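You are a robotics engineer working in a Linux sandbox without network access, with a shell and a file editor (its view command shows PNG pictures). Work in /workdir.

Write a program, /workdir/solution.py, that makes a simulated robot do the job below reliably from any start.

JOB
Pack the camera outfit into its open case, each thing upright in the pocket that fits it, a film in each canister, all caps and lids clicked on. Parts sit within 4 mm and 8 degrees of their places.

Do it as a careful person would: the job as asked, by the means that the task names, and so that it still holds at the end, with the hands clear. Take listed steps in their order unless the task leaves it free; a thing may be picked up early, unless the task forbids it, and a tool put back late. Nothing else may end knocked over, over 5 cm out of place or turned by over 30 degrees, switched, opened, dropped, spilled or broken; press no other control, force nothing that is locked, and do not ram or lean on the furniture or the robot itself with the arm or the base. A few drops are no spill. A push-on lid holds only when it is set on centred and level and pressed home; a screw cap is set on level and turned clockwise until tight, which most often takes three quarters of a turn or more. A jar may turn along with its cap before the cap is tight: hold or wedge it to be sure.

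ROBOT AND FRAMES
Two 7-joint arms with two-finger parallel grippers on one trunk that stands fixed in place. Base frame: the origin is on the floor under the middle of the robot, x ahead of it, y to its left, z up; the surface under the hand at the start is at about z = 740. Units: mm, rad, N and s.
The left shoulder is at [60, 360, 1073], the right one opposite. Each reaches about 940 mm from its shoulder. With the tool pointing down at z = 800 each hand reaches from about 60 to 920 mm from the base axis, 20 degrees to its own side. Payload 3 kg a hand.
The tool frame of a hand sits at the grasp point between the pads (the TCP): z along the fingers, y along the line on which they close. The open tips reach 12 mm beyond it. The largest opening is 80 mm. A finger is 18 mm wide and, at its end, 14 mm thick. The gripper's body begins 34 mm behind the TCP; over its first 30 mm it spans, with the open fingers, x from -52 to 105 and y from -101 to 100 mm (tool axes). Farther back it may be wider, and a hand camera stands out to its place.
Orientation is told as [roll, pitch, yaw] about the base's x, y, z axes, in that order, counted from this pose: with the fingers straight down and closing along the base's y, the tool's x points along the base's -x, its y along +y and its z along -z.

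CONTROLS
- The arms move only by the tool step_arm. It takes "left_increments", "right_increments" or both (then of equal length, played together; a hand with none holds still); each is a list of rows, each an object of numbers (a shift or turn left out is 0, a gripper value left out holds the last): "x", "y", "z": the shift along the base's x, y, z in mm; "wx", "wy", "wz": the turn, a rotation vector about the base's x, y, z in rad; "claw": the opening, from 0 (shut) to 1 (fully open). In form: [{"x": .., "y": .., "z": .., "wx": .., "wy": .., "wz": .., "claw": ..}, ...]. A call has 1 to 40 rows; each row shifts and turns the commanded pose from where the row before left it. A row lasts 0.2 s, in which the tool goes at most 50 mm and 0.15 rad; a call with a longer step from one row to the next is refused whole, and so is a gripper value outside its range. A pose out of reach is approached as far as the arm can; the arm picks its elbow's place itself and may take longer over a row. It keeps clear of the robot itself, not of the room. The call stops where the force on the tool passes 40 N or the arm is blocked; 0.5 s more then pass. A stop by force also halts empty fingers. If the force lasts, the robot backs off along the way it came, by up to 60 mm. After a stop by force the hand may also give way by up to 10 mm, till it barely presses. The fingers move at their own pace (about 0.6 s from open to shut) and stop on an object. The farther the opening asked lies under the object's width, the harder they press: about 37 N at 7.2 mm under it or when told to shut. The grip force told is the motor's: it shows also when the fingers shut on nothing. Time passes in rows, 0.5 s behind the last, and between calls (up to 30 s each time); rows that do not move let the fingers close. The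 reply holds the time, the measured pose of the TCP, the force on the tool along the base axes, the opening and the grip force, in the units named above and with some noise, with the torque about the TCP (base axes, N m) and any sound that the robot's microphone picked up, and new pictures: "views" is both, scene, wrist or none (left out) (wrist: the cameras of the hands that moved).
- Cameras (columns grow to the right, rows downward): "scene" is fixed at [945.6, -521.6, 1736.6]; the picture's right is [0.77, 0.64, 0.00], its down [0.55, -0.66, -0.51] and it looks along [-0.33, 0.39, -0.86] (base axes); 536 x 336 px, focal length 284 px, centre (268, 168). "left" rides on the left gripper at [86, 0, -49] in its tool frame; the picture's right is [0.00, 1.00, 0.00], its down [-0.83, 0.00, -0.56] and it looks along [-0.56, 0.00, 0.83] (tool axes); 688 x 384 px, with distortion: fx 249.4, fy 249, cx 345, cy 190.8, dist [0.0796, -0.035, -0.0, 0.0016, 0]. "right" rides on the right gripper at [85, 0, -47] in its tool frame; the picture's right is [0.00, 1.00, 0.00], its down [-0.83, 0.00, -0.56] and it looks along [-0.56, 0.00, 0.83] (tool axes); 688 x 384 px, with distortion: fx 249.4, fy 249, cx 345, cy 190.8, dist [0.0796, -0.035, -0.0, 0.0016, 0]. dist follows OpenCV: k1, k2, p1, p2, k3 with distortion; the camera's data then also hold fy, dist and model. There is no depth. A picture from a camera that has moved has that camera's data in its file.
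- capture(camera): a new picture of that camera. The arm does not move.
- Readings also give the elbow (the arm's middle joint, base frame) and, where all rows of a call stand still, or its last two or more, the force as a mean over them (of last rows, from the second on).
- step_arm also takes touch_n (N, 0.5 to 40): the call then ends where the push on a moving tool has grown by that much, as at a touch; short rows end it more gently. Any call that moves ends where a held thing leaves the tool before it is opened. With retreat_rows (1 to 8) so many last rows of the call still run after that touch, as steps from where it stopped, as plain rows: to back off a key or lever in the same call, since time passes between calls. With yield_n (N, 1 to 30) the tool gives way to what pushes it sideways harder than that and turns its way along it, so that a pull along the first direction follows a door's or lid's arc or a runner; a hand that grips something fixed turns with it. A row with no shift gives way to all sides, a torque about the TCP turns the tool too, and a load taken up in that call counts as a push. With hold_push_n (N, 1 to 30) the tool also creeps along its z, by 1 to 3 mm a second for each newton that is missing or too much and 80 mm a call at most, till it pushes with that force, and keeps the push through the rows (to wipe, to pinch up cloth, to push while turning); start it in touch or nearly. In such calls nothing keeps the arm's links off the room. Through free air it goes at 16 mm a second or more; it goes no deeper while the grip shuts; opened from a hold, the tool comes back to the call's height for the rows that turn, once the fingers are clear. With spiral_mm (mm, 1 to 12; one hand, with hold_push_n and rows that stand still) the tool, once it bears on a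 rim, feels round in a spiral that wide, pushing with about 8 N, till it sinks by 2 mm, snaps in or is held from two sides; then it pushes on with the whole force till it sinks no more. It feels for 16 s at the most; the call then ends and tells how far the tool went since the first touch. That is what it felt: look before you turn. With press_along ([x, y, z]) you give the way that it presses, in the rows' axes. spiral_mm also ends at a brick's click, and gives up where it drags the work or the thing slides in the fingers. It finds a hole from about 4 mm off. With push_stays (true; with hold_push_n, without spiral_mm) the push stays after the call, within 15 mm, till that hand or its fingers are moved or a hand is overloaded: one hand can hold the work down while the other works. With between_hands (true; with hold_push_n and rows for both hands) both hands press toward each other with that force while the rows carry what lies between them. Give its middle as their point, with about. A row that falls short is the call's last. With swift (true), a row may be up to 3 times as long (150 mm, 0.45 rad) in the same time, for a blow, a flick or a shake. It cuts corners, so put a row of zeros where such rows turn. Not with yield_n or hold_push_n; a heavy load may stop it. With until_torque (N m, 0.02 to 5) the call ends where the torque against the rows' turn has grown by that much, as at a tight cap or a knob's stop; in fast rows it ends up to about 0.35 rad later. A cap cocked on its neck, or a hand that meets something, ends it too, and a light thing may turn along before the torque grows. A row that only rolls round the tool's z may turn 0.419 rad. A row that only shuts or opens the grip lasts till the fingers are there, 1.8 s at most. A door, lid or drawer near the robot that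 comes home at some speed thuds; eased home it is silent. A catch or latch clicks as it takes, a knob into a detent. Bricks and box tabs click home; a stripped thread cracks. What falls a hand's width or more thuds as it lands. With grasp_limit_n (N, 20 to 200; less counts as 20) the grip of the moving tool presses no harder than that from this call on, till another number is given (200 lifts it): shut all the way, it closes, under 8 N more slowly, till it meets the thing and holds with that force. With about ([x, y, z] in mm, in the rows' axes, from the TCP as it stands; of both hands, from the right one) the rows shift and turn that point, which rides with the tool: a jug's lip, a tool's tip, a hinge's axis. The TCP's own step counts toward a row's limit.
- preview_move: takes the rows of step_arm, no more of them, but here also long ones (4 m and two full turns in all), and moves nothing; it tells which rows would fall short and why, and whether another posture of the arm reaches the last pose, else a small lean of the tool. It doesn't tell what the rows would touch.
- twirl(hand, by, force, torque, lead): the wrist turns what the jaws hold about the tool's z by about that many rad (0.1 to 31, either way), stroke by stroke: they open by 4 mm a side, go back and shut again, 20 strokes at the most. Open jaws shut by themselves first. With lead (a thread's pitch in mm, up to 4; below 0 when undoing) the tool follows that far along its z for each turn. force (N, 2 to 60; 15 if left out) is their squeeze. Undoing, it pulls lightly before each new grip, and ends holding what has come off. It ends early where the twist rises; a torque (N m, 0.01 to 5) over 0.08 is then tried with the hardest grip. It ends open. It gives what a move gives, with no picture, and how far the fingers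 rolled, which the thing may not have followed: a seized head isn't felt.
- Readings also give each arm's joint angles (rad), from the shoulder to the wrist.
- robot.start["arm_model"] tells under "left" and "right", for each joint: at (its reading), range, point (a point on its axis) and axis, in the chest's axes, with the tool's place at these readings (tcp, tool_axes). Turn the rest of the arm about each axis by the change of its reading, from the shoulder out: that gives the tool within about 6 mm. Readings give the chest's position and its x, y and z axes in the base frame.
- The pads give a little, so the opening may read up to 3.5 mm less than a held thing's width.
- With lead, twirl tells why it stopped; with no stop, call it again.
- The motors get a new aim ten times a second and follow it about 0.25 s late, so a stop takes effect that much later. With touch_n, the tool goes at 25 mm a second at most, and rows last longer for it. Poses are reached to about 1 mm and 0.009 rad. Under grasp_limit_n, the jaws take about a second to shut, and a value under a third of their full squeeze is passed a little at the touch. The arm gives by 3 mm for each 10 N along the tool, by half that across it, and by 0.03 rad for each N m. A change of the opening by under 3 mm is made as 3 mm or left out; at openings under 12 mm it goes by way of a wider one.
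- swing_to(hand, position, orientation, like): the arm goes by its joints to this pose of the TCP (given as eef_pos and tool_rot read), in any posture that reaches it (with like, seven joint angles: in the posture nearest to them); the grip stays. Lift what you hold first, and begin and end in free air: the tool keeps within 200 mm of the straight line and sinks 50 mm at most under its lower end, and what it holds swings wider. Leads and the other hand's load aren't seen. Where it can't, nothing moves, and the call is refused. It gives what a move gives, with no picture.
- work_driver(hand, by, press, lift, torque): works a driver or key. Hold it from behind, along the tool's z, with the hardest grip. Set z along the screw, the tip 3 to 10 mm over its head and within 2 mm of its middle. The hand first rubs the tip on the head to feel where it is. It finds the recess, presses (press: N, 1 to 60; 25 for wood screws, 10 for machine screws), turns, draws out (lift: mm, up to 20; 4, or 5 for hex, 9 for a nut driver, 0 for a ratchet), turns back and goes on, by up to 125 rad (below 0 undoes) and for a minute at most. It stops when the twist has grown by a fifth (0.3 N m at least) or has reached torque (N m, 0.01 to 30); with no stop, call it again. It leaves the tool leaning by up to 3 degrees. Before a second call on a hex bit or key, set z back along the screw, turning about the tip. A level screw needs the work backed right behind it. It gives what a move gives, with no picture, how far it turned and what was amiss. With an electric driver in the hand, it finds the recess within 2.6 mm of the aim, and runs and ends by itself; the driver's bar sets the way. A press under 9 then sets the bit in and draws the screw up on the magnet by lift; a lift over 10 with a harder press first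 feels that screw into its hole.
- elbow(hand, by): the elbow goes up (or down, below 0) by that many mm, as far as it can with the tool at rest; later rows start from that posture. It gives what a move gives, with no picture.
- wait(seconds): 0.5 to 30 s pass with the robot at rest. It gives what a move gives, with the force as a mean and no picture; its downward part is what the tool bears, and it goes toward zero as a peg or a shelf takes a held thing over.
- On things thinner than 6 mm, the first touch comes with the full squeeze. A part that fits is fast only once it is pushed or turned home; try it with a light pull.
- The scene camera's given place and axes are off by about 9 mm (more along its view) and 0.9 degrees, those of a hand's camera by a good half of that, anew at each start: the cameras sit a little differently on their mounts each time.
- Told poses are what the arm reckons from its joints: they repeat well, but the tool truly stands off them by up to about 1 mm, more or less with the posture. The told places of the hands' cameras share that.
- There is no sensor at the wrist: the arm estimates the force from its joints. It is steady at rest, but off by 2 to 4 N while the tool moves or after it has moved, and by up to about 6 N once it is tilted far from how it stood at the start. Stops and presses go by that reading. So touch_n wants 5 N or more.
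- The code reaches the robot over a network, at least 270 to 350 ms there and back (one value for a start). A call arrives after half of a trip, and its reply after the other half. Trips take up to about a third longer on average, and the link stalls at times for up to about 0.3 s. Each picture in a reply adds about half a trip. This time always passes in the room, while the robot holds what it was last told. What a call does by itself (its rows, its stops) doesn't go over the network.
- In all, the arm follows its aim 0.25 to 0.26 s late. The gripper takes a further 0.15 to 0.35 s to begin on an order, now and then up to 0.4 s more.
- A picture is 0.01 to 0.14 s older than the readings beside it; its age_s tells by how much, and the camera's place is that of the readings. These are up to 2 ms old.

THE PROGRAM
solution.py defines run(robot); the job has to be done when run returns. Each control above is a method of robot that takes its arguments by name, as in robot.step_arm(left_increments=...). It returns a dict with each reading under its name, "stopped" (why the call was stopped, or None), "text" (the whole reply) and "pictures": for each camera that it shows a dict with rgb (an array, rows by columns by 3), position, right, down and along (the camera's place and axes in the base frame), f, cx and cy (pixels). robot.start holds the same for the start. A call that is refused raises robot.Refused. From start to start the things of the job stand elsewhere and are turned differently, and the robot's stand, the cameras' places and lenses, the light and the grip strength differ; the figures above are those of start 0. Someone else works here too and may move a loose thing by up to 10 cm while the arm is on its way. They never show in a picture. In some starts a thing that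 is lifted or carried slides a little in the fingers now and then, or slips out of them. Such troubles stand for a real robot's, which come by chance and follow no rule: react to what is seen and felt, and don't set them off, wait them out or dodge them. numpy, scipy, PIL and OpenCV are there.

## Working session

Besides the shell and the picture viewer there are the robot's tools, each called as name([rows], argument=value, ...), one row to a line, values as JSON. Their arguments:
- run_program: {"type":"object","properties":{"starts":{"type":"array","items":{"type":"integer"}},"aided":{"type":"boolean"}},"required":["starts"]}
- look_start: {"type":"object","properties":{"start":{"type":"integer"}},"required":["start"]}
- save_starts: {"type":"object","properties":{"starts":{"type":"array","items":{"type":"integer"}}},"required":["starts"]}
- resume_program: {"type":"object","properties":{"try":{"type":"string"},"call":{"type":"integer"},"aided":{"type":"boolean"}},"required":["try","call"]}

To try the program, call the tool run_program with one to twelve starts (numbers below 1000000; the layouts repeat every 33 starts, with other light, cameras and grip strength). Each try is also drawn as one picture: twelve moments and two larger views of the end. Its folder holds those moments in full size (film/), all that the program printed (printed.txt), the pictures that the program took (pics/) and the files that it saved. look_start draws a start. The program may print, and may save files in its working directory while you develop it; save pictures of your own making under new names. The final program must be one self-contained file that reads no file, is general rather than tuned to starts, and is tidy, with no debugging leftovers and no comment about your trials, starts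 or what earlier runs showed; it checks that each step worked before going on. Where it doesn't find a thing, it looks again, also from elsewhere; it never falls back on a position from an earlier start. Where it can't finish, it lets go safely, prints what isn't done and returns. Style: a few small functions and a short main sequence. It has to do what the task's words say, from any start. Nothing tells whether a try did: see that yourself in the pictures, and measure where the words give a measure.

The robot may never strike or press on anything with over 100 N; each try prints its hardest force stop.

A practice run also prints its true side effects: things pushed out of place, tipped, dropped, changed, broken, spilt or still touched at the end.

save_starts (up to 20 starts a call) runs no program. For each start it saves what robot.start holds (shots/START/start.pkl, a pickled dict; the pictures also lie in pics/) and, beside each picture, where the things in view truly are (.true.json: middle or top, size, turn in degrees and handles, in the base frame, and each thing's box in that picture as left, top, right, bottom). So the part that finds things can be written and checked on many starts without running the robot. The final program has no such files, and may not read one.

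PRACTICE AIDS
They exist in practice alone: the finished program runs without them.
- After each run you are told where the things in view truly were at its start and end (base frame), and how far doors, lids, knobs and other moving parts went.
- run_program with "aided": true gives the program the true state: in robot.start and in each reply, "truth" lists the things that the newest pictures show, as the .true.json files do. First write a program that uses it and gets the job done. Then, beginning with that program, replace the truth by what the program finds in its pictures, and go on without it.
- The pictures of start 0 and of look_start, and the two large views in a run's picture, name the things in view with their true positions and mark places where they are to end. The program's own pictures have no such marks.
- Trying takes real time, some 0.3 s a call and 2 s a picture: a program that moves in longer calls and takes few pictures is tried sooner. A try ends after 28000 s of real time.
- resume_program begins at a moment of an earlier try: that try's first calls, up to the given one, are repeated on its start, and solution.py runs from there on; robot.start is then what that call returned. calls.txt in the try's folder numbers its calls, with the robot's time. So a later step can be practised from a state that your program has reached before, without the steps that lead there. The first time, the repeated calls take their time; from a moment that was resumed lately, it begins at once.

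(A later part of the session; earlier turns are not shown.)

```bash
cd /workdir && ls && wc -l src/* && cat build.sh dev.sh && cat src/a_shapes.py src/b_vision.py
```

```text
ba.py
build.sh
cases.pkl
cases.py
collect.py
dev.sh
dev_collect.py
dev_head.py
dev_run.py
dev_x.py
dev_y.py
ed.py
exlib.py
exp1.py
geo.py
hs.py
kin.py
mont.py
o1.txt
o2.txt
ov.py
pics
reach.py
rect.py
runs
sheet.py
shots
sol.py
solution.py
src
src_v1
src_v2
start0
survey.py
t1.py
t2.py
tb.py
tc.py
tc2.py
tc3.py
tc4.py
tc5.py
tc6.py
tc7.py
td.py
tf.py
tg.py
th.py
tj.out
tj.py
tk.py
tl.py
tm.py
tn.py
to.py
tp.py
tq.py
tq1.py
tr.py
ts.py
tt.py
tv.py
tw.py
view
x_a.npy
  235 src/a_shapes.py
  178 src/b_vision.py
  129 src/c_find.py
   92 src/d_plan.py
   71 src/e_grips.py
  141 src/f_arm.py
  102 src/g_world.py
  156 src/h_handle.py
  268 src/i_job.py
 1372 total
cat src/[a-z]_*.py > sol.py
sh build.sh; cat sol.py dev_head.py dev_run.py > solution.py
"""Packs the camera outfit into its open case.

The hand cameras are calibrated on the case's pockets and the table is surveyed for the known shapes.
Then one thing after the other is measured from close by, carried along a clear path and seated by touch.
Lengths are in mm and angles in rad. A pose is [x, y, z, roll, pitch, yaw] in the base frame.
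"""
import itertools
from collections import Counter, namedtuple
from dataclasses import dataclass
from functools import cached_property

import cv2
import numpy as np
from scipy import ndimage
from scipy.optimize import least_squares
from scipy.sparse.csgraph import dijkstra
from scipy.spatial.transform import Rotation


class Setback(Exception):
    """A step that did not work; the job goes on from a fresh look."""


# ---------------------------------------------------------------- geometry

Block = namedtuple("Block", "centre half radius axes")


def pose_of(x=0.0, y=0.0, z=0.0, pitch=0.0, yaw=0.0):
    return np.array([x, y, z, 0.0, pitch, yaw])


def axes_of(pose):
    return Rotation.from_euler("xyz", pose[..., 3:]).as_matrix()


def to_base(pose, points):
    return points @ axes_of(pose).T + pose[:3]


def compose(outer, inner):
    """The pose that inner, given in the frame of outer, has; its yaw runs on beyond half a turn."""
    turn = Rotation.from_matrix(axes_of(outer) @ axes_of(inner)).as_euler("xyz")
    yaw = outer[5] + inner[5]
    return np.r_[to_base(outer, inner[:3]), turn[:2], yaw + wrap(turn[2] - yaw)]


def inverse(pose):
    turn = Rotation.from_matrix(axes_of(pose).T).as_euler("xyz")
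    return np.r_[-pose[:3] @ axes_of(pose), turn[:2], wrap(turn[2] + pose[5]) - pose[5]]


def unit(vectors):
    return vectors / (np.linalg.norm(vectors, axis=-1, keepdims=True) + 1e-12)


def wrap(angle):
    return (angle + np.pi) % (2 * np.pi) - np.pi


def box(xs, ys, zs, radius=0.0):
    """A block between the given bounds; radius rounds its upright edges."""
    bounds = np.array([xs, ys, zs], float)
    return Block(bounds.mean(1), np.ptp(bounds, axis=1) / 2, radius, np.eye(3))


def drum(diameter, low, high):
    r = diameter / 2
    return box((-r, r), (-r, r), (low, high), r)


def circle(radius, height):
    angles = np.arange(36) * np.pi / 18
    return np.c_[radius * np.cos(angles), radius * np.sin(angles), np.full(36, height)]


def placed(blocks, pose):
    return [Block(to_base(pose, b.centre), b.half, b.radius, axes_of(pose) @ b.axes) for b in blocks]


def distance(points, blocks):
    """Signed distance from each point to the nearest block."""
    nearest = np.full(points.shape[:-1], np.inf)
    for b in blocks:
        x, y, z = np.moveaxis(np.abs((points - b.centre) @ b.axes) - b.half + [b.radius, b.radius, 0], -1, 0)
        side = np.hypot(x.clip(0), y.clip(0)) + np.maximum(x, y).clip(None, 0) - b.radius
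        nearest = np.minimum(nearest, np.hypot(side.clip(0), z.clip(0)) + np.maximum(side, z).clip(None, 0))
    return nearest


def corners(block):
    angles = np.arange(32) * np.pi / 16 + np.pi / 32
    ring = np.c_[np.cos(angles), np.sin(angles)]
    ring = np.unique(np.sign(ring) * (block.half[:2] - block.radius) + ring * block.radius, axis=0)
    points = [(x, y, z) for x, y in ring for z in (-block.half[2], block.half[2])]
    return np.array(points) @ block.axes.T + block.centre


def beads(block, size):
    """Rows of [x, y, z, radius]: small balls that stand for the block in tests of clearance."""
    r = min(size, block.half.min())
    grid = np.array(list(itertools.product(*[np.linspace(r - h, h - r, int(np.ceil((h - r) / (0.8 * r))) + 1) for h in block.half])))
    core = block.half[:2] - max(block.radius, r)
    out = grid[:, :2] - grid[:, :2].clip(-core, core)
    grid[:, :2] -= out - unit(out) * np.linalg.norm(out, axis=1, keepdims=True).clip(0, max(block.radius - r, 0))
    return np.c_[grid @ block.axes.T + block.centre, np.full(len(grid), r)]


# ---------------------------------------------------------------- the outfit and its case

TABLE, FOAM, FLOOR = 740.0, 40.0, 12.0  # the foam's top and the pockets' floors are told from the table


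@dataclass(eq=False)
class Kind:
    name: str
    size: tuple
    look: list  # blocks whose hull is what shows against the mat
    grips: tuple  # how far above its foot the fingers may end
    pale: tuple = ()  # spots that are paler than those at its other end
    extras: tuple = ()  # blocks that jut out of it
    upright: "Kind" = None  # of a fallen thing: what it is once it stands again


def bevelled(x, y, low, high, bevel):
    cut = 0.6 * bevel
    return [box((-x, x), (-y, y), (low + cut, high - cut), bevel), box((cut - x, x - cut), (cut - y, y - cut), (low, high), bevel - cut)]


def lens(name, width, height, grips):
    return Kind(name, (width, width, height), [drum(width - 0.6, 8, height - 8.5), drum(width - 8.5, 8, height)], grips, [(0, 0, 3)])


def cap(name, width):
    return Kind(name, (width, width, 12), [drum(width - 0.5, 0.6, 11.5)], (2.5,))


CAMERA = Kind("camera", (128, 34, 68), bevelled(63.5, 16.5, 2.4, 69, 3.8), (43, 50), [(25, y, 75) for y in (-4, 0, 4)],
              (box((-15, 39), (-29, 0), (4, 58)), box((-8, 32), (-16, 16), (60, 86)), box((-58, 58), (-9, 9), (60, 77))))
METER = Kind("light meter", (22, 52, 72), bevelled(11, 26, 0, 72, 4), (45, 52), [(0, 0, 58)])
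FLASH = Kind("flash unit", (32, 40, 82), bevelled(15.8, 19.6, 0.5, 81.2, 3.2), (54, 62), [(0, 0, 66)])
CANISTER = Kind("canister", (33, 33, 53), [drum(33, 1, 53)], (34,), [(0, 0, 0)])
FILM = Kind("film", (24, 24, 42), [drum(23.5, 2.5, 41.5), drum(11, 3, 46.5)], (33,), [(0, 0, 35)])
LID = Kind("canister lid", (39, 39, 10), [drum(38, 0.5, 9.5)], (2.5,))
LENSES = [lens("short lens", 45, 44, (30,)), lens("medium lens", 52, 60, (35,)), lens("long lens", 58, 88, (56, 64))]
CAPS = [cap("small lens cap", 45), cap("medium lens cap", 52), cap("large lens cap", 58)]
COVERS = [LID, *CAPS]

# Pockets as (thing, x, y, yaw) in the frame of the case, whose lid stands open on its +x side.
POCKETS = [(CANISTER, -48, -82, 0), (CANISTER, -48, -32, 0), (CANISTER, -48, 18, 0),
           (LENSES[0], -48, -136, 0), (LENSES[1], 44, -125, 0), (LENSES[2], 44, -36, 0),
           (CAMERA, 50, 88, -np.pi / 2), (FLASH, -48, 80, np.pi / 2), (METER, -48, 140, np.pi / 2)]
CAMERA_POCKET = [(-65, -18), (-16, -18), (-16, -30), (40, -30), (40, -18), (65, -18), (65, 18), (-65, 18)]
CHAMFER = 2.2

LID_POSE = pose_of(103, 0, 53, pitch=0.169)
CASE_BULK = [box((-98, 100), (-174, 174), (0, 52)), box((-127, -98), (-50, 50), (15, 45)),
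             *placed([box((0, 64), (-174, 174), (0, 197))], LID_POSE)]
CASE_PARTS = [box((-98, 100), (-174, 174), (0, FOAM - 5)), CASE_BULK[1],
              *[box(xs, (-174, 174), (0, 52)) for xs in ((-100, -94), (94, 104))],
              *[box((-98, 100), ys, (0, 52)) for ys in ((-175, -170), (170, 175))],
              *placed([box((52, 64), (-174, 174), (0, 197)), box((0, 64), (-174, 174), (192, 197)),
                       box((0, 64), (-174, 174), (0, 5)), box((0, 64), (-175, -170), (0, 197)),
                       box((0, 64), (170, 175), (0, 197))], LID_POSE)]


def is_round(kind):
    return kind.size[0] == kind.size[1]


def parts(kind):
    x, y, height = kind.size
    return [box((-x / 2, x / 2), (-y / 2, y / 2), (0, height), x / 2 * is_round(kind)), *kind.extras]


def lying(kind, turn):
    """The kind on its side, with its top toward +x."""
    x, y, height = kind.size
    thick, wide = (y, x) if turn else (x, y)
    look = placed(placed(kind.look, pose_of(yaw=turn)), pose_of(-height / 2, 0, thick / 2, pitch=np.pi / 2))
    level = kind.pale[0][2]
    ring = np.array([spot for a in (-0.5, 0.5) for b in (-0.15, 0, 0.15) for spot in ((0, a, b), (0, b, a))]) * (1 if level else 0.4)
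    pale = ring * [0, wide, thick] + [level - height / 2, 0, thick / 2]
    return Kind("fallen " + kind.name, (height, wide, thick), look, (max(thick / 2 - 9, 2.5),), pale, upright=kind)


def upturned(kind):
    return Kind("upturned " + kind.name, kind.size, kind.look, kind.grips, upright=kind)


def dangling(kind, width):
    """All the room that it may take up when it hangs by a part of that width."""
    reach = np.linalg.norm(kind.size)
    room = [drum(max(kind.size[:2]), 0, reach - 12)]
    return Kind("dangling " + kind.name, (width, width, reach), room, kind.grips, extras=room)


FALLEN = [lying(kind, 0) for kind in (CANISTER, FILM, FLASH, METER, *LENSES)] + [lying(kind, np.pi / 2) for kind in (FLASH, METER)]


def pocket_rim(kind, x, y, yaw):
    """The corners of a pocket's mouth, anticlockwise; a round one's lie at the foot of its chamfer."""
    a, b = np.array(kind.size[:2]) / 2 + 1
    rim = CAMERA_POCKET if kind is CAMERA else [(-a, -b), (a, -b), (a, b), (-a, b)]
    return to_base(pose_of(x, y, FOAM, yaw=yaw), circle(a, -CHAMFER) if is_round(kind) else np.c_[rim, np.zeros(len(rim))])


@dataclass(eq=False)
class Thing:
    kind: Kind
    pose: np.ndarray  # of the middle of its foot

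    @property
    def sort(self):
        return self.kind.upright or self.kind

    def blocks(self):
        return placed(parts(self.kind), self.pose)


def blocks_of(things):
    return [block for thing in things for block in thing.blocks()]


def seats():
    """Where each thing ends, in the frame of the case and in the order of packing. A film is let go inside its canister."""
    for kind, x, y, yaw in POCKETS:
        stack = [(kind, 0)]
        if kind is CANISTER:
            stack += [(FILM, 24), (LID, 47)]
        if kind in LENSES:
            stack += [(CAPS[LENSES.index(kind)], kind.size[2] - 8)]
        yield from (Thing(part, pose_of(x, y, FLOOR + z, yaw=yaw)) for part, z in stack)


# ---------------------------------------------------------------- pictures


def fingers(opening):
    """Both fingers in the frame of the hand's pose, whose z points back to the wrist and whose -x to the camera."""
    steps = [(9, 0, 14, -12, 7), (10, 5, 20, 7, 17), (11, 11, 27, 17, 36)]
    return [box((-x, x), (side * (opening / 2 + near), side * (opening / 2 + far)), (low, high))
            for side in (-1, 1) for x, near, far, low, high in steps]


class View:
    """A picture of an arm's camera. The arm's mount corrects the camera's told place, and its tint the colour cast."""

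    def __init__(self, picture, arm):
        self.told = np.array(picture["position"], float), np.array([picture[k] for k in ("right", "down", "along")]).T
        self.rgb, self.mount, self.tint, self.tool, self.opening = picture["rgb"], arm.mount, arm.tint, arm.pose, arm.width
        self.lens = np.array([[picture["f"], 0, picture["cx"] - 0.5], [0, picture["fy"], picture["cy"] - 0.5], [0, 0, 1]])
        self.dist = np.array(picture["dist"], float)
        self.free = np.ones(self.rgb.shape[:2], np.uint8)

    def plane(self, red=0.0, green=0.0, blue=0.0):
        return cv2.GaussianBlur(self.rgb @ np.float32(self.tint * [red, green, blue]), (0, 0), 0.7)

    @cached_property
    def blue(self):
        return self.plane(blue=1)

    @cached_property
    def greenness(self):
        return self.plane(green=1) - np.maximum(self.plane(red=1), self.plane(blue=1))

    @cached_property
    def solid(self):
        """0 on the green mat, 1 on all else."""
        return np.clip(1.6 - 16 * self.greenness / (self.plane(green=1) + 15), 0, 1)

    def frame(self):
        origin, axes = self.told
        return origin + axes @ self.mount[:3], axes @ Rotation.from_rotvec(self.mount[3:] / 100).as_matrix()

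    def flat(self, points):
        """Undistorted picture coordinates; what is far out of view is kept from folding back into it."""
        origin, axes = self.frame()
        local = (points - origin) @ axes
        return local[..., :2] / np.maximum(local[..., 2:], np.linalg.norm(local[..., :2], axis=-1, keepdims=True) / 1.7)

    def project(self, points):
        x, y = np.moveaxis(self.flat(points), -1, 0)
        k1, k2, p1, p2, k3 = self.dist
        r2 = x * x + y * y
        gain = 1 + r2 * (k1 + r2 * (k2 + r2 * k3)) + 2 * p1 * y + 2 * p2 * x
        return np.stack([x * gain + p2 * r2, y * gain + p1 * r2], -1) * self.lens.diagonal()[:2] + self.lens[:2, 2]

    def colour(self, points):
        return np.median([sample(self.rgb[..., k], self.project(points)) for k in range(3)], axis=1)

    def mask(self, blocks):
        """Marks the pixels in which neither these blocks nor the fingers show."""
        origin, axes = self.frame()
        height, width = self.free.shape
        pixels = np.mgrid[:width:2, :height:2].T.reshape(-1, 1, 2) + 0.5
        rays = np.c_[cv2.undistortPoints(pixels, self.lens, self.dist)[:, 0], np.ones(len(pixels))] @ axes.T
        hit = np.zeros(len(rays), bool)
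        for b in blocks + placed(fingers(self.opening), self.tool):
            start, way = (origin - b.centre) @ b.axes, rays @ b.axes + 1e-9
            middle, span = -start / way, (b.half + 2) / np.abs(way)
            hit |= (middle - span).max(1).clip(0) < (middle + span).min(1)
        self.free = np.uint8(~hit).reshape(height // 2, -1).repeat(2, 0).repeat(2, 1)
        self.free[:4] = self.free[-4:] = self.free[:, :4] = self.free[:, -4:] = 0
        return self


def sample(image, pixels, order=1):
    return ndimage.map_coordinates(image, [pixels[..., 1], pixels[..., 0]], np.float32, order, prefilter=False)


def along(loop, spacing):
    """Probes round a closed line: pairs of a point and one a little farther on."""
    steps = np.roll(loop, -1, 0) - loop
    ends = np.cumsum(np.linalg.norm(steps, axis=1))
    marks = np.arange(spacing / 2, ends[-1], spacing)
    side = np.searchsorted(ends, marks)
    ways = unit(steps[side])
    points = loop[side] + steps[side] - ways * (ends[side] - marks)[:, None]
    return np.stack([points, points + ways / 2])


def across(view, probes):
    """The probes' pixels and the outward normals there."""
    pixels, ahead = view.project(probes)
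    return pixels, unit(ahead - pixels)[..., ::-1] * [-1, 1]


def silhouette(view, kind, pose, spacing=3.0):
    """Probes, in the thing's own frame, on its outline as this view sees it."""
    points = np.vstack([corners(b) for b in kind.look])
    hull = cv2.convexHull(np.float32(view.flat(to_base(pose, points))), clockwise=True, returnPoints=False)
    return along(points[hull[:, 0]], spacing)


def find_edges(view, image, probes, radius):
    """Where the image rises most steeply across each probe: which were found, their pixels and their normals."""
    pixels, normals = across(view, probes)
    steps = np.arange(-radius - 0.5, radius + 0.6, 0.25)
    line = pixels[:, None] + normals[:, None] * steps[:, None]
    slope = ndimage.gaussian_filter1d(sample(image, line), 2, order=1) * 4
    peak = slope[:, 1:-1].argmax(1) + 1
    before, best, after = (slope[np.arange(len(peak)), peak + k] for k in (-1, 0, 1))
    shift = steps[peak] + (before - after) / np.minimum(before - 2 * best + after, -1e-6) / 8
    seen = sample(view.free, line).min(1) > 0.99
    found = seen & (best > 1.0) & (best >= np.maximum(before, after))
    return seen, found, pixels + normals * np.where(found, shift, 0)[:, None], normals


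def fit_edges(pose, free, outlines, radii, mounts=(), doubt=30.0):
    """Moves the free parts of a pose, and any mounts, till the outlines lie on the pictures' edges.

    outlines(pose) yields (view, image, probes). Returns the pose and how many of the visible probes agree, of how many.
    """
    pose, n = pose.copy(), len(free)
    first = np.r_[pose[free], np.zeros(6 * len(mounts))]
    scale = np.r_[np.array([1, 1, 0.1, 0.02, 0.02, 0.02])[free] * doubt, np.tile([10, 10, 10, 1, 1, 1], len(mounts))]

    def misses(values):
        pose[free] = values[:n]
        for mount, part in zip(mounts, values[n:].reshape(-1, 6)):
            mount[:] = part
        gaps = [((view.project(to_base(pose, points)) - edges) * normals).sum(1) for view, points, edges, normals in matches]
        return np.concatenate(gaps + [(values - first) / scale])

    values = np.r_[pose[free], np.ravel(mounts)]
    for radius in radii:
        matches, visible = [], 0
        for view, image, probes in outlines(pose):
            seen, found, edges, normals = find_edges(view, image, to_base(pose, probes), radius)
            matches.append((view, probes[0, found], edges[found], normals[found]))
            visible += seen.sum()
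        values = least_squares(misses, values, loss="cauchy", f_scale=radius / 5, x_scale=scale, max_nfev=8).x
        gaps = misses(values)[:-len(values)]
    return pose, (np.abs(gaps) < 1.0).sum(), visible


# ---------------------------------------------------------------- finding the case


def spot_case(views, pockets):
    """The rough pose of the case: where the pattern of its pockets shows best in a picture laid flat."""
    template = np.ones((89, 165), np.float32)
    for pocket in pockets:
        cv2.fillPoly(template, [np.int32((pocket_rim(*pocket)[:, 1::-1] + [164, 88]) / 2 + 0.5)], 0)
    grid = np.moveaxis(np.mgrid[350:1000:2, -560:560:2, :1], 0, -1)[:, :, 0] + [0, 0, TABLE + FOAM]
    found = []
    for view, yaw in itertools.product(views, np.arange(-0.2, 0.21, 0.05)):
        turned = cv2.warpAffine(template, cv2.getRotationMatrix2D((82, 44), np.degrees(yaw), 1), (165, 89), borderValue=1)
        scores = cv2.matchTemplate(sample(view.blue, view.project(grid)), turned, cv2.TM_CCOEFF_NORMED)
        _, score, _, (column, row) = cv2.minMaxLoc(scores)
        found.append((score, pose_of(*grid[row + 44, column + 82, :2], TABLE, yaw=yaw)))
    return max(found, key=lambda f: f[0])


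def foam_tint(view, case):
    """The gains of red, green and blue that make the foam between the pockets grey."""
    colour = view.colour(to_base(case, np.linspace([0, -140, FOAM], [0, 140, FOAM], 60))) + 1
    return colour[1] / colour


def pocket_outlines(views, pockets):
    """For fit_edges: the mouths of these pockets, without the part of a round one that hides its chamfer."""
    def outlines(pose):
        for view, pocket in itertools.product(views, pockets):
            probes = along(pocket_rim(*pocket), 4.0)
            point, ahead = to_base(pose, probes)
            sight = view.frame()[0] - point
            steep = (sight * np.cross(unit(ahead - point), [0, 0, 1])).sum(1) < 0.7 * sight[:, 2]
            yield view, view.blue, probes[:, steep | (not is_round(pocket[0]))]
    return outlines
```

```bash
cd /workdir && cat src/c_find.py src/d_plan.py
```

```text
# ---------------------------------------------------------------- finding the loose things

FOUND = 0.3  # the least share of an outline that has to agree with the pictures


def nearest_views(views, point, count):
    clear = [v for v in views if sample(v.free, v.project(point[None]))[0] > 0.5]
    return sorted(clear, key=lambda v: np.linalg.norm(v.frame()[0] - point))[:count]


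def contrast(views, kind, pose, shifts=np.zeros((1, 3))):
    """For each shift of the pose: how well the outline parts something from the mat, from -1 to 1."""
    total, weight = 0.0, 10.0
    for view in views:
        probes = to_base(pose, silhouette(view, kind, pose, 6.0))
        pixels, normals = view.project(probes[0] + shifts[:, None]), across(view, probes)[1]
        inside, outside = pixels - 3 * normals, pixels + 2 * normals
        free = sample(view.free, outside, 0)
        total += (free * (sample(view.solid, inside) - sample(view.solid, outside))).sum(1)
        weight += free.sum(1)
    return total / weight


def measure(views, thing, radii, free=(0, 1)):
    """The thing with its outline fitted to the views, and the share of the outline that agrees."""
    def outlines(pose):
        return [(view, view.greenness, silhouette(view, thing.kind, pose)) for view in views]
    pose, agree, visible = fit_edges(thing.pose, [*free] + [5] * (not is_round(thing.kind)), outlines, radii)
    return Thing(thing.kind, pose), agree / (visible + 10)


def remeasure(view, thing):
    """As measure, in one close view; a box may have been turned."""
    turns = [0] if is_round(thing.kind) else [0, 0.4, -0.4, np.pi / 2]
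    fits = [measure([view], Thing(thing.kind, thing.pose + pose_of(yaw=turn)), [7, 5, 3]) for turn in turns]
    return max(fits, key=lambda fit: fit[1] - 0.1 * abs(fit[0].pose[5] - thing.pose[5]))


def top_outlines(views, kind):
    """For fit_edges: a packed canister's white part above the foam, or the blue glass that lies 3 mm deep in a lens."""
    def outlines(pose):
        for view in views:
            if kind is CANISTER:
                probes = silhouette(view, kind, pose, 1.5)
                yield view, -view.blue, probes[:, probes[0, :, 2] > FOAM - FLOOR + 3]
            else:
                probes = along(circle(kind.size[0] / 2 - 6, kind.size[2]), 2.0)
                far = (to_base(pose, probes[0]) - pose[:3])[:, :2] @ (pose[:3] - view.frame()[0])[:2] > 0
                yield view, view.plane(red=1, blue=-1), probes - np.outer(far, [0, 0, 3])
    return outlines


def came_along(before, after, base):
    """Whether a canister or lens hangs from its cover: where its mouth showed, it is then paler or less blue."""
    mouth = to_base(base.pose, circle(6, base.kind.size[2] - 3))
    red, _, blue = np.log((after.colour(mouth) + 5) / (before.colour(mouth) + 5))
    say("along", red, blue)  # DEV
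    return red > 0.7 or red - blue > 0.22


def vanished(views, thing):
    """Whether the mat shows where the thing should be."""
    core = to_base(thing.pose, beads(parts(thing.kind)[0], 8)[:, :3])
    near = [view for view in nearest_views(views, core.mean(0), 4) if np.linalg.norm(view.frame()[0] - core.mean(0)) < 520]
    return bool(near) and np.mean([sample(view.solid, view.project(core)) for view in near]) < 0.55


def paleness(view, thing):
    """How much paler its pale spots show than those at the other end: above 0 if it is taken the right way round."""
    spots = to_base(thing.pose, np.multiply(thing.kind.pale, [[[1, 1, 1]], [[-1, 1, 1]]]))
    pixels = view.project(spots[:, np.linalg.norm(spots[0] - view.frame()[0], axis=1).argsort()[:6]])
    pale, other = np.log(sample(view.plane(red=1), pixels) + 10)
    return np.mean((pale - other) * sample(view.free, pixels).min(0))


def facing(views, thing):
    """Turns the camera, or a thing that lies on its side, the right way round."""
    backward = (thing.kind is CAMERA or thing.kind in FALLEN) and sum(paleness(view, thing) ** 3 for view in views) < 0
    return Thing(thing.kind, thing.pose + pose_of(yaw=np.pi * backward))


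def footprints(views, table):
    """Where something stands on the mat: the grid, the marked cells, and the mat's outline."""
    grid = np.moveaxis(np.mgrid[180:1150:3, -780:780:3, :1], 0, -1)[:, :, 0] + [0, 0, table + 6]
    solid, seen = 0.0, 0.0
    for view in views:
        pixels = view.project(grid)
        free = sample(view.free, pixels, 0) / np.linalg.norm(grid - view.frame()[0], axis=2) ** 2
        solid, seen = solid + free * sample(view.solid, pixels), seen + free
    labels, count = ndimage.label(ndimage.binary_opening(solid < 0.3 * seen, iterations=3))
    if not count:
        raise Setback("the mat was not found")
    mat = cv2.convexHull(np.argwhere(labels == np.bincount(labels[labels > 0]).argmax())[:, ::-1].astype(np.int32))
    on_mat = ndimage.binary_erosion(cv2.fillConvexPoly(np.zeros(seen.shape), mat, 1), iterations=3)
    return grid - [0, 0, 6], on_mat & (solid > 0.65 * seen), on_mat


def guesses(views, kinds, grid, marked):
    """Yields (score, thing): the best places for each kind on each footprint."""
    depth = ndimage.distance_transform_edt(marked) * 3
    labels, count = ndimage.label(depth > 6)
    for label, kind in itertools.product(range(1, count + 1), kinds):
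        spots = grid[(labels == label) & (depth > 0.3 * min(kind.size[:2]))]
        for _ in range(3):
            if not len(spots):
                break
            middle = spots.mean(0)
            near = nearest_views(views, middle + [0, 0, 6], 6)
            yaws = [0.0] if is_round(kind) else np.arange(0, np.pi, 0.12 if kind is CAMERA else 0.26)
            scores = np.array([contrast(near, kind, pose_of(*middle, yaw=yaw), spots - middle) for yaw in yaws]).reshape(len(yaws), -1)
            turn, spot = np.unravel_index(scores.argmax(), scores.shape)
            if scores.max() < 0.25:
                break
            thing, share = measure(near, Thing(kind, pose_of(*spots[spot], yaw=yaws[turn])), [4, 4, 4])
            yield share, facing(near, thing)
            spots = spots[distance(spots, thing.blocks()) > 8]


def pick_out(found, wanted, known):
    """The best guesses that do not overlap each other or a known thing, as many of each kind as are wanted."""
    wanted, things = list(wanted), []
    for _, thing in sorted(found, key=lambda f: -f[0]):
        core = to_base(thing.pose, beads(parts(thing.kind)[0], 8)[:, :3])
        if thing.sort in wanted and distance(core, blocks_of(things + known)).min() > 2:
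            wanted.remove(thing.sort)
            things.append(thing)
    return things


# ---------------------------------------------------------------- reach, clearance and paths

SIDES = {"left": 1, "right": -1}
HAND = np.vstack([beads(block, size) for block, size in [
    (box((-21, 21), (-102, 102), (35, 49)), 7), (box((-28, 28), (-103, 103), (44, 102)), 18),  # palm
    (box((-10, 10), (40, 98), (104, 127)), 10), (box((-38, 38), (-92, -30), (112, 160)), 24),  # cable and its socket
    (box((29, 53), (-17, 17), (47, 84)), 7), (box((-115, -73), (-21, 21), (46, 88)), 21),  # block and camera
    (box((-80, -30), (-9, 9), (70, 98)), 9), (drum(92, 100, 290), 46)]])  # stalk and last link


def hand_beads(side, opening, held=()):
    """The left hand is the mirror image of the right one."""
    return np.vstack([HAND * [1, -SIDES[side], 1, 1]] + [beads(b, 4.5) for b in fingers(opening)] + [beads(b, 8) for b in held])


def posture(side, poses):
    """With the elbow up: whether the arm reaches each pose, its last joint's angle, and beads for wrist and forearm."""
    shoulder, axes = np.array([60, 360 * SIDES[side], 1073]), axes_of(poses)
    back, ahead = axes[..., 2], axes[..., 0]
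    centre = poses[:, :3] + 207 * back
    inward = unit(shoulder - centre - back * ((shoulder - centre) * back).sum(1, keepdims=True))
    wrist = centre + 88 * inward
    span, home = np.linalg.norm(shoulder - wrist, axis=1), unit(shoulder - wrist)
    lateral = unit(np.cross(home, [0, 0, 1]))
    bend = np.arccos(np.clip((span ** 2 + 47620) / (785.6 * span), -1, 1))[:, None] + 0.21
    forearm = home * np.cos(bend) + np.cross(lateral, home) * np.sin(bend)
    flex = np.arctan2((forearm * inward).sum(1), (forearm * back).sum(1))
    heading = np.arctan2(-home[:, 1], -home[:, 0]) - poses[:, 5]
    twist = np.arctan2((np.cross(inward, ahead) * back).sum(1), -(inward * ahead).sum(1))
    twist = -SIDES[side] * (heading + wrap(twist - heading))
    reached = (span < 717.5) & (span > 280) & (flex > -0.35) & (twist > -3.5) & (twist < 2.2 - np.abs(poses[:, 4]))
    bulge = unit(np.cross(back, inward)) * SIDES[side]
    links = [np.c_[wrist + f * forearm + b * bulge, np.full(len(poses), r)]
             for f, b, r in ((0, 0, 68), (0, 70, 72), (70, 75, 55), (140, 70, 55), (210, 0, 72), (280, 0, 72))]
    return reached, twist, np.stack(links, 1)


def clearance(side, poses, hand, blocks):
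    """The least gap between the arm and the blocks at each pose; -inf where it is out of reach."""
    reached, _, links = posture(side, poses)
    gaps = np.full(len(poses), -np.inf)
    if reached.any():
        poses, links = poses[reached], links[reached]
        points = np.concatenate([hand[:, :3] @ axes_of(poses).transpose(0, 2, 1) + poses[:, None, :3], links[..., :3]], 1)
        radii = np.r_[hand[:, 3], links[0, :, 3]]
        low, high = (points - radii[:, None]).min((0, 1)), (points + radii[:, None]).max((0, 1))
        near = [b for b in blocks if (np.abs(b.centre - (low + high) / 2) < np.abs(b.axes) @ b.half + (high - low) / 2 + 20).all()]
        gaps[reached] = (distance(points, near) - radii).min(1).clip(None, 20)
    return gaps


def length(shift):
    """How far the hand's parts move in such a change of pose."""
    return np.linalg.norm(shift[..., :3], axis=-1) + 110 * np.linalg.norm(shift[..., 3:], axis=-1)


def route(side, start, goal, hand, blocks):
    """Waypoints of a short, low and clear path from start to goal, or None."""
    ends = [start, goal] + [p + pose_of(x, 0, z) for p in (start, goal) for x in (0, -50) for z in (20, 45, 75, 115, 170, 250)]
    ends += [pose_of(480, 250 * SIDES[side], TABLE + 290, yaw=p[5]) for p in (start, goal)]
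    ys = np.arange(min(start[1], goal[1]) - 140, max(start[1], goal[1]) + 180, 90)
    vias = [np.r_[x, y, z, p[3:]] for p in (start, goal) for x in range(420, 830, 100) for y in ys for z in TABLE + np.array([130, 190, 290])]
    nodes = np.array(ends + vias)
    least = np.minimum(clearance(side, nodes[:2], hand, blocks), 2) - 1

    def clear(poses):
        margin = (least + 0.2 * length(poses[:, None] - nodes[:2])).min(1).clip(None, 14)
        return clearance(side, poses, hand, blocks) > margin

    keep = np.r_[True, True, clear(nodes[2:])]
    count, nodes = keep[:len(ends)].sum(), nodes[keep]
    height = (nodes[:, 2] + nodes[:, 2, None]) / 2 - TABLE
    cost = length(nodes - nodes[:, None]) * (1 + height / 400) + 30
    cost[count:, count:] = 0
    passed = set()
    for _ in range(1500):
        before = dijkstra(cost, indices=1, return_predecessors=True)[1]
        if before[0] < 0:
            return None
        path = [0]
        while path[-1] != 1:
            path.append(before[path[-1]])
        for a, b in set(zip(path, path[1:])) - passed:
            if clear(np.linspace(nodes[a], nodes[b], int(length(nodes[a] - nodes[b]) / 10) + 3)[1:-1]).all():
                passed.add((a, b))
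            else:
                cost[a, b] = cost[b, a] = 0
        if passed.issuperset(zip(path, path[1:])):
            return nodes[path[1:]]
    return None
```

```bash
cd /workdir && cat src/e_grips.py src/f_arm.py src/g_world.py
```

```text
# ---------------------------------------------------------------- choosing grips

Grip = namedtuple("Grip", "side hold width")  # hold: the hand's pose in the frame of the thing
Stance = namedtuple("Stance", "gap pose opening")  # pose: the thing's, turned as the hand takes or leaves it
UPRIGHT, SLANTING = (0, 0.15, -0.15, 0.3, -0.3), (0.45, 0.6, 0.7, 0.8)
UP = pose_of(z=40)  # the straight way onto a thing or a seat
ROOMY, TIGHT = 6.0, 2.0


def faces(kind, tilt):
    """Where the jaws may shut on it, as (x, y, turn, width, depth). The camera is held over its mount or, slanting, beside its prism."""
    x, y, _ = kind.size
    if kind is CAMERA:
        return [(-28, 0, np.pi, y, x)] if tilt > 0.4 else [(8, -6, turn, 46, x) for turn in (0, np.pi)]
    if is_round(kind):
        return [(0, 0, 0, y, x)]
    if kind.upright:  # leaves its top free for the other hand
        return [(min(kind.upright.grips[-1] - 16 - x / 2, 0), 0, turn, y, x) for turn in (0, np.pi)]
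    return [(0, 0, 0, y, x), (0, 0, np.pi / 2, x, y)]


def grips(kind, tilts):
    """The ways to hold such a thing. A slanting hand grips deeper, if need be askew, and at its longest reach a little short."""
    for tilt, tips, side in itertools.product(tilts, kind.grips, SIDES):
        height = max(tips - 12 * (tilt > 0.4), 2.5) + 12 * np.cos(tilt) + 9 * abs(np.sin(tilt))
        short = 6 * (tilt > 0.75 and tips > 3)
        skews = (0, 0.25, -0.25, 0.5, -0.5) if tilt > 0.4 and not is_round(kind) else (0,)
        for (x, y, turn, width, depth), skew in itertools.product(faces(kind, tilt), skews):
            cos, sin, yaw = np.cos(skew), abs(np.sin(skew)), turn + skew
            span = min(width * cos + depth * sin, (width + 22 * sin) / cos)
            yield Grip(side, pose_of(x + short * np.cos(yaw), y + short * np.sin(yaw), height, tilt, yaw), span)


def stance(grip, thing, blocks, spares=(9,)):
    """The roomiest way of having this grip on the thing, or None."""
    period = 0.2 if is_round(thing.kind) else np.pi if thing.kind in (FLASH, METER) else 2 * np.pi
    poses = np.array([thing.pose + pose_of(yaw=turn) for turn in period * np.arange(-int(13 / period), 13 / period)])
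    hands = np.c_[axes_of(poses) @ grip.hold[:3] + poses[:, :3], poses[:, 3:] + grip.hold[3:]]
    reached, twist, _ = posture(grip.side, hands)
    if not reached.any():
        return None
    best = None
    for opening in np.minimum(np.add(spares, grip.width), 80):
        gaps = np.full(len(poses), ROOMY)
        for share in (0, 1, 0.5):
            left = gaps > TIGHT
            gaps[left] = np.minimum(gaps[left], clearance(grip.side, hands[left] + share * UP, hand_beads(grip.side, opening), blocks))
        choice = np.where(gaps > TIGHT, gaps - np.abs(twist + 0.5) / 4, -np.inf).argmax()
        if gaps[choice] > (best.gap + 1 if best else TIGHT):
            best = Stance(gaps[choice], poses[choice], opening)
    return best


def takes(thing, blocks):
    """Yields each (grip, stance) with which the thing can be picked up, however it then hangs."""
    for grip in grips(thing.kind, UPRIGHT + SLANTING):
        if take := stance(grip, thing, blocks + thing.blocks(), (16, 9)):
            yield grip, take


def merit(grip, take, put=None):
    """Prefers room round the hand, an upright hand, square jaws and the nearer arm."""
    slant = 12 * abs(grip.hold[4]) + 6 * abs(np.sin(2 * grip.hold[5]))
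    return take.gap + (put or take).gap - slant + SIDES[grip.side] * take.pose[1] / 300 - grip.width / 50


def can_carry(thing, grip, take, put, blocks):
    hand = hand_beads(grip.side, grip.width, placed(parts(thing.kind), inverse(grip.hold)))
    return route(grip.side, compose(take.pose, grip.hold) + UP, compose(put.pose, grip.hold) + UP, hand, blocks) is not None


# ---------------------------------------------------------------- the arms


class Arm:
    def __init__(self, robot, side):
        self.robot, self.side, self.mount, self.tint = robot, side, np.zeros(6), np.ones(3)
        self.kind, self.hold = None, None  # what it holds, and the hand's pose in that thing's frame
        self.aim, self.moves, self.clicked = pose_of(), 0, False
        self.rest = pose_of(490, 590 * SIDES[side], TABLE + 290)
        self.note(robot.start)
        self.clear = self.pose  # the last pose in free air, to which it retreats

    @property
    def held(self):
        return placed(parts(self.kind), inverse(self.hold)) if self.kind else []

    def beads(self):
        return hand_beads(self.side, self.width, self.held)

    def note(self, reply, disturbed=False):
        """Takes in a reply. The commanded pose is reckoned as a mean of the readings since it was last disturbed."""
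        self.reply, self.width = reply, reply[f"{self.side}_width"]
        self.pose = np.r_[reply[f"{self.side}_eef_pos"], reply[f"{self.side}_tool_rot"]]
        self.pose[5] = self.aim[5] + wrap(self.pose[5] - self.aim[5])
        self.moves = 1 if disturbed or reply["stopped"] or length(self.pose - self.aim) > 5 else self.moves + 1
        self.aim = self.aim + (self.pose - self.aim) / self.moves
        self.clicked |= "snap" in reply.get("text", "")
        if self.kind and ("left the tool" in reply["text"] or self.width < min(self.kind.size[:2]) - 12):
            self.slipped()

    def slipped(self):
        """The fingers shut on nothing, or catch the thing anew so that it dangles from them."""
        kind, self.kind, self.clear = self.kind, None, self.pose
        self.jaws(0)
        if self.width > 3:
            self.kind = dangling(kind, self.width)
            self.clear = self.pose + pose_of(z=self.kind.size[2] - self.hold[2] + 15)
            self.hold = pose_of(z=self.kind.size[2], pitch=self.pose[4])
        raise Setback(f"the {kind.name} slipped")

    def rows(self, goal, count):
        poses, self.aim = np.linspace(self.aim, goal, count + 1), np.array(goal)
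        turns = Rotation.from_matrix(axes_of(poses[1:]) @ axes_of(poses[:-1]).transpose(0, 2, 1)).as_rotvec()
        return [dict(zip(("x", "y", "z", "wx", "wy", "wz"), row)) for row in np.c_[np.diff(poses[:, :3], axis=0), turns].tolist()]

    def step(self, rows, **options):
        self.note(self.robot.step_arm(**{f"{self.side}_increments": rows}, **options), "hold_push_n" in options)

    def move(self, goal, pace=None, **options):
        """Goes straight to the pose, by pace mm a row; tells whether it got there."""
        shift = goal - self.aim
        pace = pace or (20 if self.kind else 45)
        count = int(max(np.linalg.norm(shift[:3]) / pace, np.linalg.norm(shift[3:]) / (0.08 if self.kind else 0.14))) + 1
        for part in np.linspace(self.aim, goal, (count + 39) // 40 + 1)[1:]:
            self.step(self.rows(part, min(count, 40)), **options)
            if self.reply["stopped"]:
                return False
        return length(self.pose - goal) < 8

    def lower(self, height):
        """Goes straight down to that height or to a touch; tells whether it got there."""
        return self.move(self.aim + pose_of(z=height - self.aim[2]), pace=4, touch_n=7)

    def settle(self, goal):
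        """Works off the small error that friction leaves in the hand's place and turn."""
        for _ in range(4):
            error = (goal - self.pose) * [1, 1, 0, 0.6, 0.6, 0.6]
            if length(error) > 0.65:
                self.move(self.aim + error - pose_of(z=0.5))

    def press(self, force, spiral=0):
        """Pushes down, feeling round in a spiral of that width if any."""
        self.step([{}] * 12, hold_push_n=force, press_along=[0, 0, -1], **({"spiral_mm": spiral} if spiral else {}))

    def retreat(self):
        if not any(length(self.pose - self.clear) < 6 or self.move(self.clear, pace=10) for _ in range(3)):
            self.clear = self.pose
            raise Setback(f"the {self.side} hand did not come clear")

    def raise_elbow(self):
        """Paths are planned with the elbow up, from where it strays over time."""
        shoulder = [60, 360 * SIDES[self.side], 1073]
        lateral = unit(np.cross(to_base(self.pose, np.array([0, 0, 207])) - shoulder, [0, 0, 1]))
        if abs(np.subtract(self.reply[f"{self.side}_elbow"], shoulder) @ lateral) > 70:
            self.note(self.robot.elbow(hand=self.side, by=200))

    def reach(self, pose):
        """Goes straight to a pose in free air."""
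        if not self.move(pose):
            raise Setback(f"the {self.side} hand did not get to {pose[:3].round()}")
        self.clear = pose

    def travel(self, goal, blocks):
        path = route(self.side, self.aim, goal, self.beads(), blocks)
        if path is None:
            raise Setback(f"the {self.side} hand has no way to {goal[:3].round()}")
        for pose in path:
            if length(pose - self.aim) > 120:
                self.raise_elbow()
            self.reach(pose)

    def jaws(self, opening):
        self.step([{"claw": opening / 80}])

    def nearby(self, pose, heights, hand, blocks):
        """The first roomy pose, if any, at these heights above the given one or a little nearer to the robot."""
        poses = np.array([pose + pose_of(x, 0, z) for z in heights for x in (0, -45)])
        return poses[clearance(self.side, poses, hand, blocks) > 8][:1]

    def spread(self, opening, blocks):
        """Sets the jaws, having first moved to where nothing lies between or beside them."""
        half = max(self.width, opening) / 2 + 14
        for pose in self.nearby(self.aim, (0, 15, 30, 60), hand_beads(self.side, opening, [box((-9, 9), (-half, half), (-12, 7))]), blocks):
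            if length(pose - self.aim) > 1:
                self.travel(pose, blocks)
        self.jaws(opening)

    def look(self):
        return View(self.robot.capture(camera=self.side)["pictures"][self.side], self)

    def tour(self, poses, blocks):
        """Pictures from those of the poses that are in reach and clear."""
        views = []
        for pose in poses:
            if clearance(self.side, pose[None], self.beads(), blocks) > 8:
                self.travel(pose, blocks)
                views.append(self.look())
        return views

    def park(self, blocks):
        if length(self.pose - self.rest) > 10:
            self.travel(self.rest, blocks)

    def unwind(self, blocks, limit=1.3):
        """Work near the robot can wind the shoulder or the wrist round to its stop; at rest they swing back."""
        angles = np.abs(self.reply[f"{self.side}_joint angles"])
        if max(angles[2], angles[4] - 0.5) > limit:
            self.park(blocks)
            self.note(self.robot.swing_to(hand=self.side, position=self.rest[:3].tolist(), orientation=[0, 0, 0], like=[0, 0, 0, 2.3, 0, 1, 0]))


# ---------------------------------------------------------------- what is where

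GROUND = box((100, 1200), (-800, 800), (TABLE - 45, TABLE - 5))
UNSEEN = box((150, 1200), (-800, 800), (TABLE, TABLE + 100))  # the room that things not yet found may take up
SURVEY = [(470, 150, 0.2, 0), (470, 450, 0.2, 0), (690, 480, 0.3, 0), (690, 230, 0.3, 0), (750, 480, 0.3, -1.6),
          (900, 500, 0.6, -3.0), (900, 220, 0.6, -3.3), (860, 30, 0.6, -3.5), (560, 350, 0.3, -3.1)]  # x, y, pitch, yaw; left hand


class World:
    def __init__(self, robot):
        self.robot, self.arms = robot, {side: Arm(robot, side) for side in SIDES}
        self.case, self.home, self.mat = None, None, np.zeros((0, 3))
        self.loose, self.packed, self.todo = [], [], list(seats())

    def missing(self):
        return list((Counter(seat.kind for seat in self.todo) - Counter(thing.sort for thing in self.loose)).elements())

    def fixed(self, shift=0.0):
        return [GROUND] + placed(CASE_PARTS + blocks_of(self.packed), self.case + shift)

    def blocks(self, without=None):
        return self.fixed() + blocks_of(thing for thing in self.loose if thing is not without)

    def use(self, side):
        """This side's arm, with the other one out of its way."""
        for arm in self.arms.values():
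            if arm.side != side:
                arm.park(self.blocks())
        if not self.arms[side].kind:
            self.arms[side].unwind(self.blocks())
        return self.arms[side]


def find_case(world):
    """The rough pose of the case, from the first pictures or else from other places."""
    arms = world.arms.values()
    score, world.case = spot_case([View(world.robot.start["pictures"][arm.side], arm) for arm in arms], POCKETS)
    for arm, y in itertools.product(arms, (200, 400)):
        if score < 0.45:
            score, world.case = spot_case(arm.tour([pose_of(560, y * SIDES[arm.side], TABLE + 330)], [UNSEEN]), POCKETS)
    if score < 0.45:
        raise Setback("the case was not found")


def calibrate(world, side):
    """Finds the hand camera's true mount and the case's exact pose from pictures of the pockets."""
    arm, s = world.use(side), SIDES[side]
    stands = [(-20, 0, 220, 0, 0), (-30, 50, 145, 0.45, 0), (-30, -50, 145, 0.45, 0), (-60, 0, 160, -0.3, 0),
              (-30, 0, 160, 0, s), (-30, 0, 160, 0, -1.1 * s), (-30, 0, 160, 0.3, -2 * s)]
    views = [view.mask([]) for view in arm.tour([world.case + pose_of(*stand) for stand in stands], world.fixed() + [UNSEEN])]
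    rough = spot_case(views[:1], POCKETS)[1]
    world.case, agree, visible = fit_edges(rough, [0, 1, 2, 5], pocket_outlines(views, POCKETS), [14, 12, 9, 7, 5, 4, 3, 2], [arm.mount])
    if agree < 0.6 * visible:
        arm.mount[:] = 0
        raise Setback(f"the {side} camera could not be calibrated")
    arm.tint[:] = foam_tint(views[0], world.case)
    return views


def track_case(world, views, hidden=()):
    """Measures the case anew by its empty pockets."""
    empty = [p for p in POCKETS if any(seat.kind is p[0] and tuple(seat.pose[:2]) == p[1:3] for seat in world.todo)]
    views = [view.mask(placed(CASE_PARTS[2:6] + blocks_of(world.packed), world.case) + placed(hidden, view.tool)) for view in views]
    for radii, doubt in (([7, 5, 3, 2], 5.0), ([30, 22, 15, 10, 7, 5, 3, 2], 30.0)):
        case, agree, visible = fit_edges(world.case, [0, 1, 5], pocket_outlines(views, empty), radii, doubt=doubt)
        say("track", (case - world.case).round(3), agree, visible)  # DEV
        if agree >= 0.5 * visible:
            world.case = case
            return
    raise Setback("the case is not where it was")


def survey(world, side):
    """Pictures of this side of the table, from above all that may stand on it."""
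    arm, blocks = world.arms[side], world.fixed() + [UNSEEN]
    arm.travel([*arm.nearby(arm.aim, range(0, 160, 20), arm.beads(), blocks), arm.rest][0], world.blocks())
    poses = [pose_of(x, y * SIDES[side], TABLE + 285, pitch, yaw * SIDES[side]) for x, y, pitch, yaw in SURVEY]
    return world.use(side).tour(poses, blocks)


def take_stock(world, views, least):
    """Forgets the things that have left their places and looks for all that are missing."""
    views = [view.mask(placed(CASE_BULK + blocks_of(world.packed), world.case)) for view in views]
    world.loose = [thing for thing in world.loose if not vanished(views, thing)]
    grid, marked, on_mat = footprints(views, TABLE)
    marked &= distance(grid + [0, 0, 6], blocks_of(world.loose)) > 5
    world.mat = max(world.mat, grid[::8, ::8][ndimage.binary_erosion(on_mat, iterations=25)[::8, ::8]], key=len)
    kinds = {*world.missing(), *(kind for kind in FALLEN if kind.upright in world.missing() and world.home is not None)}
    found = [(score, thing) for score, thing in guesses(views, kinds, grid, marked) if score > least]
    world.loose += pick_out(found, world.missing(), world.loose)
    say("stock", [(t.kind.name, t.pose[:2].round().tolist()) for t in world.loose], "missing", [k.name for k in world.missing()])  # DEV


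def search(world):
    """Looks for missing things, first with the hand that worked last."""
    views = []
    for side, least in zip(sorted(SIDES, key=lambda side: -world.arms[side].reply["time_s"]), (0.55, FOUND)):
        if world.missing():
            views += survey(world, side)
            take_stock(world, views, least)
```

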